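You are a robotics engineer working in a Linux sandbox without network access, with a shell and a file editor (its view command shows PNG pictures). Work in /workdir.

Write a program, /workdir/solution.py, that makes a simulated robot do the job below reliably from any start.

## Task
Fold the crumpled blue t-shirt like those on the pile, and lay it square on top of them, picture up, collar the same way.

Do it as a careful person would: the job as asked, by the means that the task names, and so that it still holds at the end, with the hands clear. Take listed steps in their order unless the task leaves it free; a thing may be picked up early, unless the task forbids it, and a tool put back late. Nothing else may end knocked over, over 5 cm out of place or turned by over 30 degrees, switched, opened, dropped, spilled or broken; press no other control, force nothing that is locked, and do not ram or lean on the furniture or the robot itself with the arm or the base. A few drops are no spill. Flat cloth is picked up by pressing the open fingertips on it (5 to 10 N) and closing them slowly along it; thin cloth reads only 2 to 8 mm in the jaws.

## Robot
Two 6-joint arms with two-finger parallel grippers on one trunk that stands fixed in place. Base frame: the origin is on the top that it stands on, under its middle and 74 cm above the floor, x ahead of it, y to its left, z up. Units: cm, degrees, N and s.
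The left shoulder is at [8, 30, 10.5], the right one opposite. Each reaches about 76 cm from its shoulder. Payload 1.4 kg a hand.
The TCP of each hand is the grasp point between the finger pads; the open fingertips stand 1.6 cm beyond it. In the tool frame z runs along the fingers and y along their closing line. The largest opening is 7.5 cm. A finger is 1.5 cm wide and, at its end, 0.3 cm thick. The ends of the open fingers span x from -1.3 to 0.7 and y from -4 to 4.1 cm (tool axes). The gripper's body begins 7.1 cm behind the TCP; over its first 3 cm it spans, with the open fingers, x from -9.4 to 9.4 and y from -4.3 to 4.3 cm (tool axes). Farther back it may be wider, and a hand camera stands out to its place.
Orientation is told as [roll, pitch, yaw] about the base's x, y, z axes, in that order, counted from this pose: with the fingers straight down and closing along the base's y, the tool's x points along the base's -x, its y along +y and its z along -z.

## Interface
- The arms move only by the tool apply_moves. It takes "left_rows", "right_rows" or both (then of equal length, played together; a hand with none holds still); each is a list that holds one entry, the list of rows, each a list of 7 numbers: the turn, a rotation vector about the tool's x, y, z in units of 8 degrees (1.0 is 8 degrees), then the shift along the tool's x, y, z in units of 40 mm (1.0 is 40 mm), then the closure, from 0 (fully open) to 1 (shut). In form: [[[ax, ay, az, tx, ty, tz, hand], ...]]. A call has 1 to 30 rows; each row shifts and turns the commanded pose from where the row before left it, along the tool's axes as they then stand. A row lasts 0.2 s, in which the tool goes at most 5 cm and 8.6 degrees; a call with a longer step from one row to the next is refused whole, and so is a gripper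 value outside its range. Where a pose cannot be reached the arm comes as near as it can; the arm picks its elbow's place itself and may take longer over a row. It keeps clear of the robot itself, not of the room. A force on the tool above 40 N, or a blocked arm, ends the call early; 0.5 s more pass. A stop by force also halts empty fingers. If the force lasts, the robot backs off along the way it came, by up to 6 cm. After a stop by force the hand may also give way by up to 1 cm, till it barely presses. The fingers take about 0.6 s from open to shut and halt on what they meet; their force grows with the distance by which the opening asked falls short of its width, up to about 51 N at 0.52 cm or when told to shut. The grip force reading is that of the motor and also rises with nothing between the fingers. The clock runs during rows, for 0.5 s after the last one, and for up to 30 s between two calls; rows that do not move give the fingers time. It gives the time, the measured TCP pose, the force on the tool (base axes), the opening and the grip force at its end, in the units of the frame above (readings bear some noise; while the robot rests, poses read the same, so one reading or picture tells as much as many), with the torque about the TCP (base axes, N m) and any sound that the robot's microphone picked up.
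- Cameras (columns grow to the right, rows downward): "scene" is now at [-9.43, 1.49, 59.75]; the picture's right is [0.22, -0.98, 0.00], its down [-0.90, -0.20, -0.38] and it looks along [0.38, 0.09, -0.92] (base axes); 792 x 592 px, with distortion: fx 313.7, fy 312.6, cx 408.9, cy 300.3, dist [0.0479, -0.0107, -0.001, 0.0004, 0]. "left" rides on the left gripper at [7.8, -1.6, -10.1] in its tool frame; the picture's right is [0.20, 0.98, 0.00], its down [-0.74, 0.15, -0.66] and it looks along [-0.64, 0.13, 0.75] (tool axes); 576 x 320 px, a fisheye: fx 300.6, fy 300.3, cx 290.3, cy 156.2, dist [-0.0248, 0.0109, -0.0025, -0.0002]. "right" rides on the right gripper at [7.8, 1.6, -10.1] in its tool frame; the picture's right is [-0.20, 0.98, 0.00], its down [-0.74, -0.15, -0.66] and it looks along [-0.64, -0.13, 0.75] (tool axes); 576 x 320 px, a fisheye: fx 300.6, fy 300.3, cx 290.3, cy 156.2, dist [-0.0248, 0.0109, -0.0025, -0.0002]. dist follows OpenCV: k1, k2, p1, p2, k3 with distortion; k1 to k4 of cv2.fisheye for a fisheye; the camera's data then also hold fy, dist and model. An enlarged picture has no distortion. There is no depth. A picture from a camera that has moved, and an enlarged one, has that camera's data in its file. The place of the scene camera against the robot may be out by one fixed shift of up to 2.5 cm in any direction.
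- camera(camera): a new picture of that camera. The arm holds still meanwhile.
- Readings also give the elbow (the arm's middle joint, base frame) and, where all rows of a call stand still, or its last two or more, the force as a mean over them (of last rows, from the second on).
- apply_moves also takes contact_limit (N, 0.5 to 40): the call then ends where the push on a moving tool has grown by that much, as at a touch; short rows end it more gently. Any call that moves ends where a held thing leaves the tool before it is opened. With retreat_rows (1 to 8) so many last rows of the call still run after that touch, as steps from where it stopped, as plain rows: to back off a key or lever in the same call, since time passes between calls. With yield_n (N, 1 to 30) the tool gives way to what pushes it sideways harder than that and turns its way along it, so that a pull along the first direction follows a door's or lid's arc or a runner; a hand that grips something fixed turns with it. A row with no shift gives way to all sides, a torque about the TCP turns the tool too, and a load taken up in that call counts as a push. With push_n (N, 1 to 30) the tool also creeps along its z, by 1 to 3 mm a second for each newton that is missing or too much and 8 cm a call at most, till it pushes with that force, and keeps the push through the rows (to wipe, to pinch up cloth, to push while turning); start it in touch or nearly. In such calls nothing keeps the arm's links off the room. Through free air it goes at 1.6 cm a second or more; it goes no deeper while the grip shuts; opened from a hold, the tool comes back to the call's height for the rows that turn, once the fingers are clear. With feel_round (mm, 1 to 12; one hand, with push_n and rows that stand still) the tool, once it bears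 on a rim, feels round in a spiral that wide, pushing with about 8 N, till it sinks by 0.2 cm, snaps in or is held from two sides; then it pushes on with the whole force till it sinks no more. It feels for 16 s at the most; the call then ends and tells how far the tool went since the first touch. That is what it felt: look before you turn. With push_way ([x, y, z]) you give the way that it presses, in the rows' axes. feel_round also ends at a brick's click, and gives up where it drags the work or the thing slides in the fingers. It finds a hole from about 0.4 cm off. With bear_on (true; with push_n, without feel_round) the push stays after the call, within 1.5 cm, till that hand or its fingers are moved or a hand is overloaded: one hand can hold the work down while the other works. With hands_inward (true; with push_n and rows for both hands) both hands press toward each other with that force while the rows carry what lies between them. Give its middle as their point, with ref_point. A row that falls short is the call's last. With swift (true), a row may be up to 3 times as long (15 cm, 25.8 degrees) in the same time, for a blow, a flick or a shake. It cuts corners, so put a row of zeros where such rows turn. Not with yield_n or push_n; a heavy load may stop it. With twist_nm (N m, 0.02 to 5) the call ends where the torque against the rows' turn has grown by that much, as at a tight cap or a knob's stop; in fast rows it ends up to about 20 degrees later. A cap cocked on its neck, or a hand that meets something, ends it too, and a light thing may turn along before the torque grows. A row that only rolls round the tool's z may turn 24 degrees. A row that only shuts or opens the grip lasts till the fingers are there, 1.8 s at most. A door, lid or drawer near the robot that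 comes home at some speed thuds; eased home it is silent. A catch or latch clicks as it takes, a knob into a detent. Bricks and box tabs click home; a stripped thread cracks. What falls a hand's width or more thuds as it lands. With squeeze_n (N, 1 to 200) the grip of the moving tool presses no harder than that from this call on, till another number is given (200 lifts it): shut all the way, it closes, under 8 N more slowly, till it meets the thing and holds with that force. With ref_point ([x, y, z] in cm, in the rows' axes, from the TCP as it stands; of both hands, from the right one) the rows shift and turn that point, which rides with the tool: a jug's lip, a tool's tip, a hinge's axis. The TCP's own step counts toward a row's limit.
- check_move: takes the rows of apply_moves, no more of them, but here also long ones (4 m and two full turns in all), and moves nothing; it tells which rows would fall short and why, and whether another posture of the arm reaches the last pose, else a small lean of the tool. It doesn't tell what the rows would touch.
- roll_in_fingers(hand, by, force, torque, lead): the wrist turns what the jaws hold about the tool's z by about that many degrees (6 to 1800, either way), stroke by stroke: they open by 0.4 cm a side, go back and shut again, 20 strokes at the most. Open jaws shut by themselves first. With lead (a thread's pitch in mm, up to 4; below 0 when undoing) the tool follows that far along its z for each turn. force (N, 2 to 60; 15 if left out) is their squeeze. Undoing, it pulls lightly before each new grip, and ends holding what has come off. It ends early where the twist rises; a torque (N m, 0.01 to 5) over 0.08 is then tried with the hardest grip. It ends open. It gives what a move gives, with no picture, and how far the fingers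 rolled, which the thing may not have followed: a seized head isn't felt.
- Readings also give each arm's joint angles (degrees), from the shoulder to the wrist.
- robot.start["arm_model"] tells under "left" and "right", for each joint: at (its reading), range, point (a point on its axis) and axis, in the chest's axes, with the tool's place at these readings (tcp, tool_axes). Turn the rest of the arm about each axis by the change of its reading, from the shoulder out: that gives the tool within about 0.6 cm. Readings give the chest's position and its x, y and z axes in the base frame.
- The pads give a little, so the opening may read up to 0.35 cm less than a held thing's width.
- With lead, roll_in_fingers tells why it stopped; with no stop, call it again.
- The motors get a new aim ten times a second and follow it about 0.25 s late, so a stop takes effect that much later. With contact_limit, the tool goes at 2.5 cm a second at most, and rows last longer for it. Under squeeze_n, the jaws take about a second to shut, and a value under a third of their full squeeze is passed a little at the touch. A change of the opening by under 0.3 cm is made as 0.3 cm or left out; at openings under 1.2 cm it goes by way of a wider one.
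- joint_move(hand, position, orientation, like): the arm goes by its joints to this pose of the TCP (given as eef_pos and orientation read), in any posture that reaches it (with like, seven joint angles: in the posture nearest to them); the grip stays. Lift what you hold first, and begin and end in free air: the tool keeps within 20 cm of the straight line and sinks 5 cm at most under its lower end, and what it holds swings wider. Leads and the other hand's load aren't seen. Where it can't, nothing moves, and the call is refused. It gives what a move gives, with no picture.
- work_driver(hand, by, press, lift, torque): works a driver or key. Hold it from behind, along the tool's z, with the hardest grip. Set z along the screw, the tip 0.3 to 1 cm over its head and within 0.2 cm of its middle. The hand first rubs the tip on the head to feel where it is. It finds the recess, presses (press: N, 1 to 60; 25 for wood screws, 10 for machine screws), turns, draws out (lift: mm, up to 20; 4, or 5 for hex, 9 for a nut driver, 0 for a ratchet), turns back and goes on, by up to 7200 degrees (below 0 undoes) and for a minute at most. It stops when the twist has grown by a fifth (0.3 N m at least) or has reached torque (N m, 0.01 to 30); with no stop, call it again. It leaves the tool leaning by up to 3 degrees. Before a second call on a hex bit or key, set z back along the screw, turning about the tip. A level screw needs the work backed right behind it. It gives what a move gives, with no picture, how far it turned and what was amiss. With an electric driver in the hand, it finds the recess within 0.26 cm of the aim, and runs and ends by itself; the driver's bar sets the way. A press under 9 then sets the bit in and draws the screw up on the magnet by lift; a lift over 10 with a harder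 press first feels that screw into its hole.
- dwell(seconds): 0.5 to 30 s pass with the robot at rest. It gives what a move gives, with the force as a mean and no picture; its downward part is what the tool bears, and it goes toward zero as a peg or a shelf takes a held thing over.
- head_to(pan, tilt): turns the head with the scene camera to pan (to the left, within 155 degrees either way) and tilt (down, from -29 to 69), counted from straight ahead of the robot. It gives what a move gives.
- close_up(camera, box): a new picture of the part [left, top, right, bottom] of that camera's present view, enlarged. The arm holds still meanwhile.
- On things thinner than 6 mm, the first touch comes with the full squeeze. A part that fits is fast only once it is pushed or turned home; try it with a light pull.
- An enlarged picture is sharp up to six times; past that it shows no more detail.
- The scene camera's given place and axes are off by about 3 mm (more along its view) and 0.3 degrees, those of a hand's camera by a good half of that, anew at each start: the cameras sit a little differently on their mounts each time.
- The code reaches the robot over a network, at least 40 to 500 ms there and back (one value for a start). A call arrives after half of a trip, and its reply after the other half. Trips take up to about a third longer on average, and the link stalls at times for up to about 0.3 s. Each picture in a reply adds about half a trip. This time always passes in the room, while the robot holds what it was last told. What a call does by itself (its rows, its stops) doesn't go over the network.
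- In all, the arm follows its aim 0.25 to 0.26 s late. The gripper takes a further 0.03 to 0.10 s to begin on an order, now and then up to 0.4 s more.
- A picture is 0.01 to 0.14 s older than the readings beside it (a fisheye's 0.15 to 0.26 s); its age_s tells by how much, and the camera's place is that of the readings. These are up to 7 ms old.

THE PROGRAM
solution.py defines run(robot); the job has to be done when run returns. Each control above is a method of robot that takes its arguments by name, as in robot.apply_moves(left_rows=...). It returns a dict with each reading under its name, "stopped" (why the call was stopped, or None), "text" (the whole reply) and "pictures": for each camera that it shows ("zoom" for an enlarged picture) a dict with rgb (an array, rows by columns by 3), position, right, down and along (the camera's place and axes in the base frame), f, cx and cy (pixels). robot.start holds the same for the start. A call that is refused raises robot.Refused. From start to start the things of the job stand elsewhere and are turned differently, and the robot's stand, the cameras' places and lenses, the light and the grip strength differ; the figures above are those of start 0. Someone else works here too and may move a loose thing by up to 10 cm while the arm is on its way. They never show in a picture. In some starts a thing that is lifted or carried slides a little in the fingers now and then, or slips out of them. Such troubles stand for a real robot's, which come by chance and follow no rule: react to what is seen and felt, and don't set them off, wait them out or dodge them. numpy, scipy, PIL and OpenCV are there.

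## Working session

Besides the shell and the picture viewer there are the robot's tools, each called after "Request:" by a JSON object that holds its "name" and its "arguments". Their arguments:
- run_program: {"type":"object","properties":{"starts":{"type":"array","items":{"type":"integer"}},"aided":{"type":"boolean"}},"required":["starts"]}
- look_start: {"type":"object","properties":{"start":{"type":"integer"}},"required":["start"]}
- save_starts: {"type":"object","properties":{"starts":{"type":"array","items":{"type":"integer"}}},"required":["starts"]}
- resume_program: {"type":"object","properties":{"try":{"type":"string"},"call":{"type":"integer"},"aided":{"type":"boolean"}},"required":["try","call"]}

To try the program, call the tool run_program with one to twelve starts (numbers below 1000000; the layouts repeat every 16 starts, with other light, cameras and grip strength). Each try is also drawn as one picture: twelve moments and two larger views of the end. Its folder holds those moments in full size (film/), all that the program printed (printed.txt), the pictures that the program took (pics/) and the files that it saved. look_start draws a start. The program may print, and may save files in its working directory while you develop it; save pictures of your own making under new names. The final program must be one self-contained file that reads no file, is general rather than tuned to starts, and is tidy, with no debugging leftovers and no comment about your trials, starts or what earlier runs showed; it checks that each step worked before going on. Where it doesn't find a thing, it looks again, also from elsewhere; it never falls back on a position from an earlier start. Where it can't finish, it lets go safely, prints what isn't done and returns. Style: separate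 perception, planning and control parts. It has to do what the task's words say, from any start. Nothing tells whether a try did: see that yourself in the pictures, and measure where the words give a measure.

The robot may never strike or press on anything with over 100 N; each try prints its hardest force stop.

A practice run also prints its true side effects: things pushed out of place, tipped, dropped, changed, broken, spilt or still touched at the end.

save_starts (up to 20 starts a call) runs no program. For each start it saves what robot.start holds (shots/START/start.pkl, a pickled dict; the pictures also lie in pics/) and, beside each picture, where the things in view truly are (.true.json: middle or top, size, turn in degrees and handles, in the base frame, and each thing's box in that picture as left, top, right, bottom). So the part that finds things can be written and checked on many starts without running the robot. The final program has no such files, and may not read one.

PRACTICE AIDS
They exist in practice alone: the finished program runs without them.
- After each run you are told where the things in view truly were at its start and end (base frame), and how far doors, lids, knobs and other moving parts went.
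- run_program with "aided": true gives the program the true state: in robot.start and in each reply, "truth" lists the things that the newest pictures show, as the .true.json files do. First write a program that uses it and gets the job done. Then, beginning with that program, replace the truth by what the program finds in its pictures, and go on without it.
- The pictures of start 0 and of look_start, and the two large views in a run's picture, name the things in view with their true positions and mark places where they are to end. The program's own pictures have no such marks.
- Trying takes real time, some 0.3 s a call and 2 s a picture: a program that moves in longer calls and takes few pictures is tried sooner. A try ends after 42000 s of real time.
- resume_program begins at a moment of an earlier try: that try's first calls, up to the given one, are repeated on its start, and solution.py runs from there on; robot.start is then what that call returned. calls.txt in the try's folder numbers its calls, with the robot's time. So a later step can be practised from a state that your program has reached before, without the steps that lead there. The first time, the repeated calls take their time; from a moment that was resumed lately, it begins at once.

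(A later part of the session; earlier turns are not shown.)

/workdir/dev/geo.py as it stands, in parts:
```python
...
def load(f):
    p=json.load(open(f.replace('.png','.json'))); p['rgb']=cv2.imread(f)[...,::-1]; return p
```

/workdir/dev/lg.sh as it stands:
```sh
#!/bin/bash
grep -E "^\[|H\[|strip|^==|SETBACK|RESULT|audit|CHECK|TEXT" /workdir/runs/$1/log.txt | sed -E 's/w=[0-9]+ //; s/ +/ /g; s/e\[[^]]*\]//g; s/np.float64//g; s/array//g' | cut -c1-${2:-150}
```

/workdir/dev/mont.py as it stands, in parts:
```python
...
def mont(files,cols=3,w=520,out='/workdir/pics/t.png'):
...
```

View /workdir/pics/t.png

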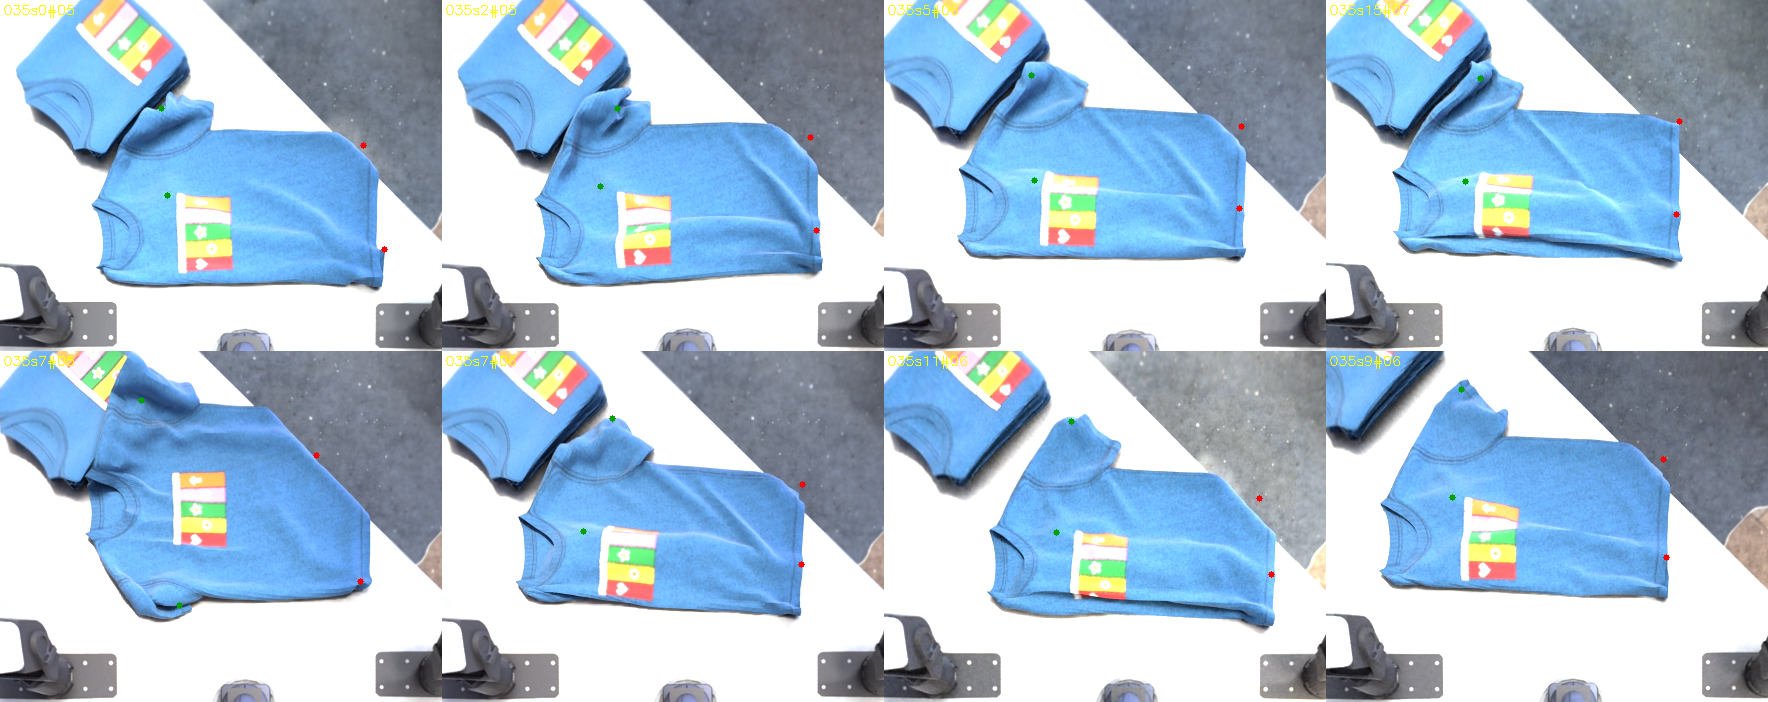

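```bash
cd /workdir; python3 - <<'E'
import pickle,sys,cv2
sys.path.insert(0,'dev'); from mont import mont
ims=[]
for r,k in (('7',6),('11',6),('15',7),('9',6),('7',5),('11',5)):
    d=pickle.load(open(f'runs/035_start{r}/look{k:02d}.pkl','rb')); im=d['pics'][-1][0]['rgb'][...,::-1].copy(); cv2.putText(im,f's{r}#{k}',(5,25),0,.8,(0,255,255),2); ims.append(im)
mont(ims,3,600)
E
for n in 7 9 11; do echo s$n; bash dev/lg.sh 035_start$n 150 | awk '/^== [0-9]+ tuck/{c++} c==1' | head -16 | grep -v press_and_close.move; done
```

```text
s7
== 5 tuck {'right': (([ 26. , -16.5]), ([80.4, 0. , 0. ])), 'left': (([25.7, 21.5]), ([-106.6, 0. , 0. ]))} t 110.6
 H[[20.5,-17.6,0.2],[39.9,-10.8,-10.7]] S[[48.3,16.1,5.6],[16.8,10.3,0.1]] N[32.6,24.0,0.2] open 0.77 top 8.7
[pinch>press_and_close] t=118.8 | l [26.7 21.2 0.3]  a[-107 0 0] F8.2 w0.27 | r [ 25.9 -16.5 0.1]  a[80 0 0] F6.2 w0.3 
 H[[20.8,-17.9,0.2],[39.4,-12.3,-10.0]] S[[48.4,16.1,5.6],[16.7,10.4,0.1]] N[32.1,23.8,0.2] open 0.74 top 8.6
[tuck>move] t=124.0 | l [45.7 21.6 32.6]  a[-111 -4 35] F-2.7 w0.27 | r [ 43.8 -15.8 33. ]  a[ 79 8 -40] F-2.5 w0.27 
 H[[43.5,-18.8,26.4],[44.0,-19.5,14.5]] S[[46.5,11.2,1.8],[40.9,15.2,15.7]] N[46.2,22.7,25.2] open 0.18 top 34.5
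[tuck>move] t=130.1 | l [17.9 23.2 1.3]  a[-103 -14 8] F1.6 w0.27 | r [ 15.9 -14.8 1.3]  a[ 76 -3 -20] F0.4 w0.27 
 H[[22.9,-17.5,0.4],[35.4,-17.7,-1.5]] S[[45.5,11.7,0.4],[27.9,16.1,0.8]] N[24.9,25.3,0.3] open 0.66 top 3.3
[let_go>release] t=131.6 | l [17.6 23.6 1.3]  a[-103 -14 8] F-0.5 w3.46 | r [ 15.7 -15.3 1.3]  a[ 76 -3 -20] F-0.4 w3.48 
 H[[23.1,-17.4,0.3],[35.4,-17.6,-1.6]] S[[45.5,11.7,0.3],[28.1,16.1,0.8]] N[25.1,25.3,0.2] open 0.66 top 3.2
[park>move] t=136.1 | l [25.1 28.9 20.1]  a[ 0 20 0] F-1.6 w4.05 | r [ 25.5 -29.1 20.4]  a[ 0 20 0] F-0.4 w3.97 
 H[[23.1,-17.4,0.3],[35.4,-17.6,-1.6]] S[[45.5,11.7,0.3],[28.1,16.1,0.8]] N[25.1,25.3,0.2] open 0.66 top 3.2
== 6 loose {'right': (([20.3, 23. ]), ([131.7, 40. , 0. ]))} t 136.1
 H[[23.1,-17.4,0.3],[35.4,-17.6,-1.6]] S[[45.5,11.7,0.3],[28.1,16.1,0.8]] N[25.1,25.3,0.2] open 0.66 top 3.2
s9
== 5 tuck {'right': (([ 24.7, -17.5]), ([81.1, 0. , 0. ])), 'left': (([24., 21.]), ([-105.9, 0. , 0. ]))} t 106.8
 H[[19.2,-18.7,0.2],[40.0,-11.3,-12.1]] S[[51.2,14.7,1.3],[16.9,12.7,0.1]] N[31.0,23.1,0.2] open 0.83 top 4.0
[pinch>press_and_close] t=114.6 | l [25. 20.8 0.2]  a[-106 0 0] F7.0 w0.27 | r [ 24.9 -17.5 0.2]  a[81 0 0] F8.8 w0.34 
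 H[[19.4,-19.9,0.2],[39.4,-12.3,-11.3]] S[[51.3,14.7,1.3],[17.1,12.4,0.1]] N[30.4,23.1,0.2] open 0.79 top 3.9
[tuck>move] t=119.9 | l [47.7 25.1 32.9]  a[-111 -9 35] F-2.8 w0.25 | r [ 45.8 -13. 32.8]  a[ 79 8 -43] F-3.2 w0.32 
 H[[45.8,-16.0,25.7],[46.0,-15.8,12.1]] S[[50.1,16.6,1.9],[44.8,18.4,15.9]] N[48.4,26.4,25.9] open 0.17 top 33.3
[tuck>move] t=126.4 | l [19.9 26.7 1.1]  a[-96 -20 8] F1.9 w0.23 | r [ 17.9 -11.7 1.2]  a[ 77 0 -20] F0.2 w0.32 
 H[[24.1,-14.6,0.7],[39.6,-14.6,-2.0]] S[[50.0,17.0,0.9],[33.3,18.5,0.1]] N[26.8,28.3,0.4] open 0.7 top 2.6
[let_go>release] t=127.8 | l [19.5 27.1 1.3]  a[-96 -20 8] F-0.7 w3.53 | r [ 17.6 -12.1 1.3]  a[ 77 0 -20] F0.2 w3.53 
 H[[24.2,-14.5,0.7],[39.3,-14.0,-2.9]] S[[50.0,17.1,0.9],[33.4,18.5,0.1]] N[27.1,28.1,0.2] open 0.7 top 2.6
[park>move] t=132.1 | l [25.2 29. 20.3]  a[ 0 21 0] F1.2 w3.82 | r [ 25.5 -29.2 20.2]  a[ 0 20 0] F-2.6 w3.82 
 H[[24.2,-14.5,0.7],[39.3,-14.0,-2.9]] S[[50.0,17.1,0.9],[33.4,18.5,0.1]] N[27.1,28.1,0.2] open 0.7 top 2.6
s11
== 5 tuck {'right': (([ 26.5, -17.3]), ([78.8, 0. , 0. ])), 'left': (([27.3, 20.6]), ([-108.2, 0. , 0. ]))} t 139.2
 H[[19.5,-16.9,0.2],[39.0,-11.5,-12.2]] S[[48.7,13.6,4.3],[17.4,11.4,0.1]] N[33.4,23.0,0.3] open 0.78 top 6.6
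[pinch>press_and_close] t=150.0 | l [27.8 20.4 0.1]  a[-108 0 0] F8.6 w0.44 | r [ 26.5 -17.3 0.3]  a[79 0 0] F8.3 w0.34 
 H[[18.8,-18.0,0.2],[38.4,-13.0,-11.2]] S[[48.7,13.5,4.3],[17.5,11.3,0.1]] N[33.0,23.1,0.4] open 0.75 top 6.7
[tuck>move] t=155.8 | l [44.9 18.5 32.9]  a[-109 -1 36] F-3.0 w0.42 | r [ 44.3 -19. 32.7]  a[ 82 6 -39] F-3.1 w0.34 
 H[[43.0,-21.8,25.8],[44.9,-21.8,14.5]] S[[45.7,10.0,3.9],[40.1,11.2,16.2]] N[45.5,20.5,27.6] open 0.17 top 34.6
[tuck>move] t=162.8 | l [16.8 18.4 1.3]  a[-107 0 8] F1.3 w0.42 | r [ 17.2 -19.6 1.6]  a[ 72 -22 -20] F1.0 w0.34 
 H[[21.8,-21.8,0.2],[33.4,-19.9,-4.9]] S[[45.1,9.0,0.6],[27.9,11.5,1.1]] N[22.6,21.0,0.2] open 0.65 top 3.6
[let_go>release] t=164.8 | l [16.4 18.9 1.3]  a[-107 0 8] F-0.2 w3.51 | r [ 16.8 -19.7 1.8]  a[ 72 -22 -20] F0.4 w3.51 
 H[[21.6,-21.7,0.2],[33.3,-19.8,-5.0]] S[[45.1,9.0,0.6],[28.0,11.4,1.1]] N[22.8,20.9,0.2] open 0.67 top 2.7
[park>move] t=170.2 | l [25.5 28.8 20.3]  a[ 0 20 0] F-0.8 w4.11 | r [ 25. -28.9 20.3]  a[ 0 21 0] F-1.2 w4.03 
 H[[21.6,-21.7,0.2],[33.3,-19.8,-5.0]] S[[45.1,9.0,0.6],[28.0,11.4,1.1]] N[22.8,20.9,0.2] open 0.67 top 2.6
```

View /workdir/pics/t.png

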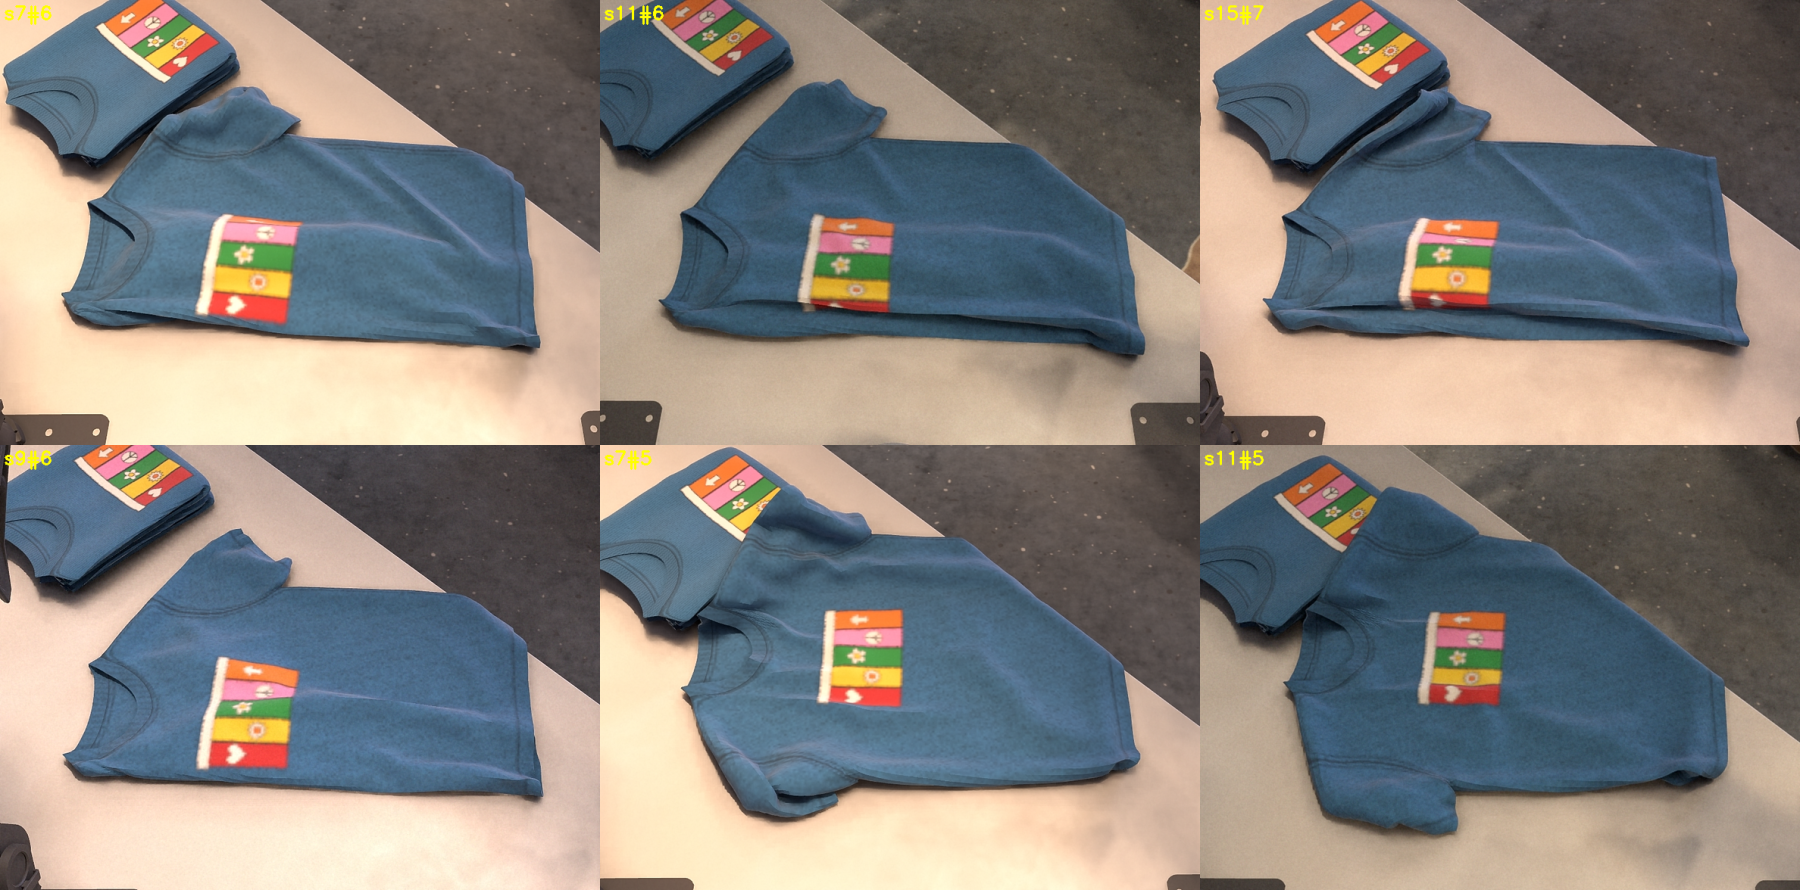

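```bash
cd /workdir; wc -l src/*.py dev/*.py; cat src/a_head.py src/b_view.py
```

```text
    41 src/a_head.py
   197 src/b_view.py
   169 src/c_shirt.py
   171 src/d_motion.py
   184 src/d_steps.py
   202 src/e_control.py
   202 src/g_job.py
   120 dev/base.py
    84 dev/devtools.py
    20 dev/e1.py
    11 dev/e10.py
    45 dev/e11.py
     9 dev/e12.py
     6 dev/e13.py
    14 dev/e14.py
     9 dev/e15.py
    13 dev/e16.py
    12 dev/e17.py
    37 dev/e2.py
    29 dev/e3.py
    12 dev/e4.py
     6 dev/e5.py
     8 dev/e6.py
    11 dev/e7.py
     9 dev/e8.py
    14 dev/e9.py
     7 dev/ed.py
    10 dev/fakeroom.py
    30 dev/fitcol.py
    34 dev/fitcol2.py
    35 dev/fitcol3.py
    35 dev/geo.py
    14 dev/heap.py
    16 dev/hemfeat.py
    10 dev/hemnow.py
    26 dev/kin.py
   146 dev/lib.py
   332 dev/lib2.py
    16 dev/lines.py
    37 dev/mock.py
    16 dev/mont.py
    15 dev/per.py
    13 dev/pl.py
     9 dev/res.py
    47 dev/see.py
    13 dev/tv.py
    22 dev/widths.py
     3 dev/x.py
    27 dev/zoom.py
  2548 total
import itertools
import re
from collections import namedtuple

import cv2
import numpy as np
from scipy import ndimage, optimize, spatial
from scipy.spatial.transform import Rotation

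SIDES = ("left", "right")
OTHER = {"left": "right", "right": "left"}


def unit(degrees):
    a = np.radians(degrees)
    return np.stack([np.cos(a), np.sin(a)], -1)


def heading(v):
    return np.degrees(np.arctan2(v[..., 1], v[..., 0]))


def wrap(degrees, period=360.0):
    return (degrees + period / 2) % period - period / 2


def norm(v):
    return np.linalg.norm(v, axis=-1)


def turn2(degrees):
    c, s = unit(degrees)
    return np.array([[c, -s], [s, c]])


def segment_distance(p, a, b):
    ab = b - a
    t = np.clip(((p - a) * ab).sum(-1) / ((ab * ab).sum(-1) + 1e-9), 0, 1)
    return norm(p - a - t[..., None] * ab)


# ======================================================================
# Perception: pictures, table and pile
# ======================================================================

PRINT_SIZE = np.array([12.4, 8.3])
PRINT_HUES = ((355, 12), (47, 12), (135, 30), (322, 18), (21, 12))
FOLDED_HEIGHT = 2.1
ROUNDED_EDGE = 1.0


def project(picture, points):
    offset = points - picture["position"]
    depth = np.maximum(offset @ picture["along"], 1e-3)
    return np.stack([picture["cx"] + picture["f"] * (offset @ picture["right"]) / depth,
                     picture["cy"] + picture["f"] * (offset @ picture["down"]) / depth], -1)


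def raised(xy, z):
    return np.concatenate([xy, np.full(np.shape(xy)[:-1] + (1,), z)], -1)


def sample(image, index):
    return ndimage.map_coordinates(image, np.moveaxis(index, -1, 0), order=1, mode="nearest")


def disc(radius):
    return cv2.getStructuringElement(cv2.MORPH_ELLIPSE, (2 * max(1, round(radius)) + 1,) * 2)


def morph(mask, operation, radius):
    return cv2.morphologyEx(mask.astype(np.uint8), operation, disc(radius)) > 0


def blobs(mask, least):
    """The connected parts of a mask that have so many pixels, the largest first."""
    labels, _ = ndimage.label(mask)
    sizes = np.bincount(labels.ravel())
    return [labels == k for k in np.argsort(-sizes) if k and sizes[k] >= least]


def camera_shift(picture):
    """The error of the camera's given place, from the inner ends of the arms' foot plates."""
    grey = cv2.GaussianBlur(np.log(picture["rgb"].mean(2).astype(np.float32) + 20), (0, 0), 1.2)
    along, across = np.linspace(20.8, 24.5, 6), np.linspace(3.5, 8.5, 12)
    edge = [(2.5, y, 0.0, -1, 0) for y in along] + [(9.5, y, 0.4, 1, 0) for y in along] + [(x, 20.0, 0.0, 0, -1) for x in across]
    edge = np.vstack([edge, np.array(edge) * [1, -1, 1, 1, -1]])
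    points, normals = edge[:, :3], raised(edge[:, 3:], 0.0)

    def contrast(shift, reach):
        outer, inner = (sample(grey, project(picture, points + k * reach * normals - shift[..., None, :])[..., ::-1]) for k in (1, -1))
        return np.minimum(outer - inner, 1.0).mean(-1)

    best = np.zeros(3)
    for span, reach in ((3.6, 0.35), (0.6, 0.1)):
        steps = np.linspace(-span, span, 25)
        shifts = best + np.stack(np.meshgrid(steps, steps, steps), -1).reshape(-1, 3)
        best = shifts[contrast(shifts, reach).argmax()]
    return best if contrast(best, 0.3) > 0.4 else None


def rectify(picture, low, high, scale, z):
    """The picture as if taken from straight above the level z: the places of its pixels and their colours."""
    xy = np.asarray(low, float) + np.moveaxis(np.indices((np.subtract(high, low) * scale).astype(int)), 0, -1) / scale
    pixels = project(picture, raised(xy, z)).astype(np.float32)
    smooth = cv2.GaussianBlur(picture["rgb"].astype(np.float32), (0, 0), 0.7)
    return xy, cv2.remap(smooth, pixels[..., 0], pixels[..., 1], cv2.INTER_LINEAR)


class Table:
    """The colour of the table's top and its free edge."""

    LOW, HIGH = np.array([15.0, -40.0]), np.array([75.0, 38.0])

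    def __init__(self, picture):
        xy, rgb = rectify(picture, self.LOW, self.HIGH, 4, 0.0)
        near = norm(xy - [15, 0]) < 22
        light = rgb.sum(-1) >= 0.72 * np.percentile(rgb[near].sum(-1), 95)
        self.white = np.median(rgb[near & light], 0)
        colour = rgb / self.white
        bare = morph((colour.min(-1) > 0.8 * colour.max(-1)) & (colour.max(-1) > 0.55), cv2.MORPH_OPEN, 4)
        points = np.vstack([xy[part] for part in blobs(bare, 100) if (part & near).any()])
        hull = spatial.ConvexHull(points)
        ends = points[hull.simplices]
        border = ((ends < self.LOW + 0.5).all(1) | (ends > self.HIGH - 0.8).all(1)).any(1)
        self.edge = hull.equations[np.argmax(norm(ends[:, 0] - ends[:, 1]) / (1 + 100 * border))]

    def margin(self, xy):
        """How far inside of the free edge these places are."""
        return -(xy @ self.edge[:2] + self.edge[2])


class TopView:
    """Colours, against the table's own, as seen from straight above. The first index runs along x, the second along y."""

    def __init__(self, picture, table, low, high, scale, z):
        self.low, self.scale, self.z, self.eye = np.array(low, float), scale, z, picture["position"]
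        self.xy, rgb = rectify(picture, low, high, scale, z)
        self.colour = (rgb / table.white).astype(np.float32)
        self.hue, self.saturation, self.value = np.moveaxis(cv2.cvtColor(self.colour, cv2.COLOR_RGB2HSV), -1, 0)
        red, green, blue = np.moveaxis(cv2.GaussianBlur(self.colour, (0, 0), 0.08 * scale), -1, 0)
        self.blue = morph((blue > 1.58 * red + 0.005) & (green > 1.22 * red) & (blue > 1.12 * green), cv2.MORPH_OPEN, 0.2 * scale)
        dyed = (self.saturation > 0.3) & (self.value > 0.25) & ~self.blue & (table.margin(self.xy) > 0.5)
        self.dyed = morph(dyed & (ndimage.distance_transform_edt(~self.blue) < 6 * scale), cv2.MORPH_OPEN, 0.3 * scale)
        bar = morph(self.dyed, cv2.MORPH_DILATE, 2 * scale) & morph(self.blue | self.dyed, cv2.MORPH_CLOSE, 1.2 * scale)
        self.cloth = ndimage.binary_fill_holes(self.blue | self.dyed | bar)

    def at(self, image, xy):
        return sample(image.astype(np.float32), (xy - self.low) * self.scale)

    def on_level(self, xy, z):
        """Where the things that show at xy stand, if they are at the height z."""
        return self.eye[:2] + (xy - self.eye[:2]) * (self.eye[2] - z) / (self.eye[2] - self.z)

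    def patches(self, mask, area):
        return blobs(mask, area * self.scale ** 2)


class Print:
    """What shows of the picture on a shirt: five stripes, red at the left as the collar points up."""

    def __init__(self, view, cloth):
        stripes = [cloth & ~view.blue & (view.saturation > 0.25) & (view.value > 0.25) & (np.abs(wrap(view.hue - hue)) < reach)
                   for hue, reach in PRINT_HUES]
        stripes = [morph(stripe, cv2.MORPH_OPEN, 0.2 * view.scale) for stripe in stripes]
        self.stripes = {k: view.xy[s].mean(0) for k, s in enumerate(stripes) if s.sum() > 1.5 * view.scale ** 2}
        self.up = self.centre = None
        self.whole = False
        if len(self.stripes) < 2:
            return
        self.up = float(heading(np.polyfit(list(self.stripes), np.array(list(self.stripes.values())), 1)[0])) + 90
        patch = blobs(morph(cloth & ~view.blue, cv2.MORPH_OPEN, 0.4 * view.scale), 0)
        if not patch:
            return
        points = view.xy[max(patch, key=lambda part: (part & np.any(stripes, 0)).sum())]
        self.centre, self.area = points.mean(0), len(points) / view.scale ** 2
        self.whole = len(self.stripes) >= 4 and self.area > 0.76 * PRINT_SIZE.prod()
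        if self.whole:
            self.up += min(np.arange(-10, 10, 0.25), key=lambda a: self.extent(points, self.up + a).prod())
        self.size = self.extent(points, self.up)

    @staticmethod
    def extent(points, up):
        return np.ptp(np.percentile(points @ turn2(up - 90), [2, 98], axis=0), axis=0) / 0.96


class Pile:
    """The stack of folded shirts: the middle of its top, its size and height, and the heading of its collar."""

    def __init__(self, view, cloth, picture):
        self.up, self.axes = picture.up, turn2(picture.up - 90)
        rise = view.z + (view.eye[2] - view.z) * (1 - PRINT_SIZE[0] / picture.size[0])
        self.height = FOLDED_HEIGHT * max(1, round(rise / FOLDED_HEIGHT))
        foot, top = (view.on_level(view.xy[cloth], z) @ self.axes for z in (0.5, self.height - 0.7))
        low = np.maximum(*(np.percentile(points, 0.3, axis=0) for points in (foot, top)))
        high = np.minimum(*(np.percentile(points, 99.7, axis=0) for points in (foot, top)))
        self.print_centre = view.on_level(picture.centre, self.height)
        middle = (low + high) / 2
        middle[0] = (middle[0] + self.print_centre @ self.axes[:, 0]) / 2
        self.centre, self.size = self.axes @ middle, high - low + 2 * ROUNDED_EDGE
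        self.shadow = spatial.ConvexHull(view.on_level(view.xy[cloth], 0.0)).equations

    def distance(self, xy):
        """How far outside of the pile's foot these places are."""
        beyond = np.abs((xy - self.centre) @ self.axes) - self.size / 2
        return norm(np.maximum(beyond, 0)) + np.minimum(beyond.max(-1), 0)

    def hides(self, xy, reach):
        """Whether the pile shows at these places of the table's top, or within reach of them."""
        return (xy @ self.shadow[:, :2].T + self.shadow[:, 2]).max(-1) < reach


def find_pile(view, known=None):
    """The small patch of cloth that shows its whole print; if the pile is known, one that lies near its last place."""
    for cloth in view.patches(view.cloth, 250):
        picture = Print(view, cloth)
        if picture.whole:
            pile = Pile(view, cloth, picture)
            if pile.size.max() < 27 and pile.size[0] < 0.92 * pile.size[1] and (known is None or norm(pile.centre - known.centre) < 14):
                return pile
    return None


class Room:
    """What the arms have to keep clear of. A wall is reckoned with behind the table."""

    TABLE_DEPTH = 75.0

    def __init__(self):
        self.table = self.pile = None

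    def floor(self, xy):
        if self.pile is None:
            return np.zeros(np.shape(xy)[:-1])
        return self.pile.height * np.clip(1 - self.pile.distance(xy) / 1.5, 0, 1)

    def wall_distance(self, xy):
        return self.TABLE_DEPTH - (self.table.margin(xy) if self.table else 0 * xy[..., 0])
```

```bash
cd /workdir; cat src/c_shirt.py
```

```text
# ======================================================================
# Perception: the shirt
# ======================================================================

# The flat shirt, measured from the middle of its print: across (toward the orange stripe) and toward the collar.
HALF_WIDTH = 16.0
SIDE_EDGE = 15.0
HEM_LEVEL = -26.0
NECK_HALF = 4.9
NECK_LEVEL = 16.9
WAIST_LEVEL = -5.6
HEM_INSET = 2.4

Strip = namedtuple("Strip", "waist up width length")
Packet = namedtuple("Packet", "centre up size")


class Outline:
    """The closed edge of a patch of cloth, counter-clockwise in even steps, with its corners and stitched stretches."""

    STEP = 0.25

    def __init__(self, view, cloth):
        contour = max(cv2.findContours(cloth.astype(np.uint8), cv2.RETR_EXTERNAL, cv2.CHAIN_APPROX_NONE)[0], key=len)
        raw = ndimage.gaussian_filter1d(view.low + contour[:, 0, ::-1] / view.scale, 1.5, axis=0, mode="wrap")
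        if cv2.contourArea(raw.astype(np.float32), oriented=True) < 0:
            raw = raw[::-1]
        length = np.r_[0, np.cumsum(norm(np.diff(raw, axis=0)))]
        self.points = np.stack([np.interp(np.arange(0, length[-1], self.STEP), length, column) for column in raw.T], 1)
        self.inward = unit(heading(self.ahead(0.75) - self.ahead(-0.75)) + 90)
        self.stitch = self.stitching(view)

    def ahead(self, distance):
        return np.roll(self.points, -round(distance / self.STEP), 0)

    def bend(self, reach):
        """By how many degrees the edge turns at each point, between the points so far before and after it."""
        return wrap(heading(self.ahead(reach) - self.points) - heading(self.points - self.ahead(-reach)))

    def stitching(self, view):
        """How much darker a thin line is, that runs beside the edge as the seam of a hem does."""
        depths = np.arange(0.5, 2.5, 0.1)
        shade = np.log(view.at(view.colour[..., 1:].mean(-1), self.points[:, None] + depths[:, None] * self.inward[:, None]) + 0.02)
        shade = ndimage.gaussian_filter(shade, (2.0, 0.7), mode=("wrap", "nearest"))
        line = np.minimum(shade[:, :-8], shade[:, 8:]) - shade[:, 4:-4]
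        return ndimage.gaussian_filter1d(np.clip(line.max(1), 0, 0.12), 4, mode="wrap")

    def corners(self):
        bend = self.bend(2.0)
        return np.nonzero((bend > 40) & (bend == ndimage.maximum_filter1d(bend, 13, mode="wrap")))[0]


class Sight:
    """The shirt as it lies on the table."""

    def __init__(self, view, cloth, room):
        self.view, self.cloth, self.outline, self.print = view, cloth, Outline(view, cloth), Print(view, cloth)
        points = self.outline.points
        self.free = (room.table.margin(points) > 1.0) & ~room.pile.hides(points, 1.6)
        self.area, self.centre = cloth.sum() / view.scale ** 2, view.xy[cloth].mean(0)

    def inside(self, index, depth):
        """The place on the cloth that lies so deep behind this point of the outline."""
        near = self.view.xy[self.cloth & (norm(self.view.xy - self.outline.points[index]) < depth + 1.5)]
        way = near.mean(0) - self.outline.points[index]
        return self.outline.points[index] + depth * way / norm(way)

    def hem(self):
        """The two ends, counter-clockwise, of a straight edge with square corners that is stitched or lies below the print."""
        outline, best, most = self.outline, None, 0.47
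        for first, last in itertools.permutations(outline.corners(), 2):
            stretch = (first + np.arange((last - first) % len(outline.points) + 1)) % len(outline.points)
            ends = outline.points[[first, last]]
            chord, inward = norm(ends[1] - ends[0]), heading(ends[1] - ends[0]) + 90
            if not (26 < chord < 2 * HALF_WIDTH + 2.5 and len(stretch) * outline.STEP < 1.085 * chord and self.free[stretch].all()):
                continue
            flanks = heading(np.array([outline.ahead(-3.5)[first], outline.ahead(3.5)[last]]) - ends)
            if np.abs(wrap(flanks - inward)).max() > 28 or np.abs((outline.points[stretch] - ends[0]) @ unit(inward)).max() > 3.6:
                continue
            evidence = np.minimum(outline.stitch[stretch] / 0.035, 1).mean()
            if self.print.centre is not None:
                askew, aside = abs(wrap(self.print.up - inward)), abs((self.print.centre - ends.mean(0)) @ unit(inward - 90))
                evidence += 1 if askew < 15 and aside < 4 else -1 if askew > 45 else 0
            if evidence > most:
                best, most = ends, evidence
        return best


class Figure:
    """A shirt that lies face up, measured in the frame of its print: across (toward the orange stripe) and toward the collar."""

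    def __init__(self, sight):
        self.sight, self.origin, self.up = sight, sight.print.centre, sight.print.up
        self.near = self.far = None
        folds = [self.edge(facing, across, (HEM_LEVEL + 2, 10)) for facing, across in ((180, (-12.5, -6)), (0, (6, 12.5)))]
        folds = [fold for fold in itertools.takewhile(lambda fold: len(fold) > 90, folds)]
        if folds:
            self.up -= np.degrees(np.arctan(np.mean([np.polyfit(fold[:, 1], fold[:, 0], 1)[0] for fold in folds])))
            self.near = np.median(self.edge(180, (-13.5, -5), (HEM_LEVEL + 2, 10))[:, 0])
        if len(folds) == 2:
            self.far = np.median(self.edge(0, (5, 13.5), (HEM_LEVEL + 2, 10))[:, 0])

    def points(self):
        return (self.sight.outline.points - self.origin) @ turn2(self.up - 90)

    def place(self, across, along):
        return self.origin + turn2(self.up - 90) @ [across, along]

    def edge(self, facing, across, along):
        """The free points of the outline in a window that face this way (0: to the orange side)."""
        points, outward = self.points(), heading(-self.sight.outline.inward) - self.up + 90
        inside = ((points > [across[0], along[0]]) & (points < [across[1], along[1]])).all(1)
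        return points[inside & self.sight.free & (np.abs(wrap(outward - facing)) < 50)]

    def neck(self, sign):
        """The sharp corner at one side of the collar (sign 1: the orange side), or where the print says it should be."""
        points, expected = self.points(), np.array([sign * NECK_HALF, NECK_LEVEL])
        away = np.abs(points - expected)
        merit = np.where(self.sight.free & (away[:, 0] < 4.5), self.sight.outline.bend(1.25) - away @ [3, 12], 0)
        return points[merit.argmax()] if merit.max() > 12 else expected

    def line(self, sign, half):
        """The ends of the fold line at the hem and at the shoulder, so far from the cloth's middle; None if it lies badly."""
        side = self.edge(90 - 90 * sign, sorted([sign * 10.5, sign * 20]), (HEM_LEVEL + 2, -2))
        if len(side) < 20:
            return None
        side = side[side[:, 1] < side[:, 1].min() + 10]
        across = sign * (np.percentile(sign * side[:, 0], 75) - SIDE_EDGE + half)
        hem = self.edge(-90, (across - 5, across + 3), (HEM_LEVEL - 3, HEM_LEVEL + 3))
        if len(hem) < 8:
            return None
        shoulder = self.neck(sign) + [sign * (half - NECK_HALF), -2.2 - 0.35 * (half - NECK_HALF)]
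        return self.place(across, np.median(hem[:, 1]) + HEM_INSET), self.place(*shoulder)

    def fold_line(self):
        """The line along which the next side is to be folded under: first the red one, then the orange one."""
        if self.near is None:
            return self.line(-1, P["near"])
        return self.line(1, P["far"]) if self.far is None and self.points()[:, 0].min() > self.near - 3.5 else None

    def strip(self, width):
        """The waist, heading and width of a shirt whose sides are both neatly folded under; else None."""
        if self.far is None:
            return None
        points, middle = self.points(), (self.near + self.far) / 2
        hem, neck = np.median(points[(points[:, 1] < -15) & (np.abs(points[:, 0] - middle) < 6), 1]), points[:, 1].max()
        sticking_out = max(points[:, 0].max() - self.far, self.near - points[:, 0].min(), hem - points[:, 1].min())
        log("   strip", np.array([self.near, self.far, hem, neck, sticking_out]))  # DEV
        if abs(self.far - self.near - width) > 2.5 or abs(middle) > 2 or sticking_out > 2 or abs(neck - hem - NECK_LEVEL + HEM_LEVEL) > 3:
            return None
        return Strip(self.place(middle, (neck + hem) / 2 + P["waist"]), self.up, self.far - self.near, neck - hem)

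    def packet(self, size):
        """The middle, heading and size of a shirt that is folded neatly to about this size; else None."""
        near, far = (self.edge(facing, across, (WAIST_LEVEL + 1, 11)) for facing, across in ((180, (-12.5, -5)), (0, (5, 13))))
        fold = self.edge(-90, (-6, 6), (WAIST_LEVEL - 4, WAIST_LEVEL + 4))
        if min(len(near), len(far), len(fold)) < 30:
            return None
        askew = np.arctan(np.mean([np.polyfit(side[:, 1], side[:, 0], 1)[0] for side in (near, far)]))
        self.up -= np.degrees(askew)
        near, far, fold = (points @ turn2(np.degrees(askew)).T for points in (near, far, fold))
        points = self.points()
        low, high = np.array([np.median(near[:, 0]), np.median(fold[:, 1])]), np.array([np.median(far[:, 0]), points[:, 1].max()])
        sticking_out = np.r_[low - points.min(0), points.max(0) - high].max()
        log("   packet", low, high, sticking_out, self.up)  # DEV
        high[0] -= 0.5
        if np.abs(high - low - size).max() > 3.5 or sticking_out > 2.5:
            return None
        return Packet(self.place(*(low + high) / 2), self.up, high - low)
```

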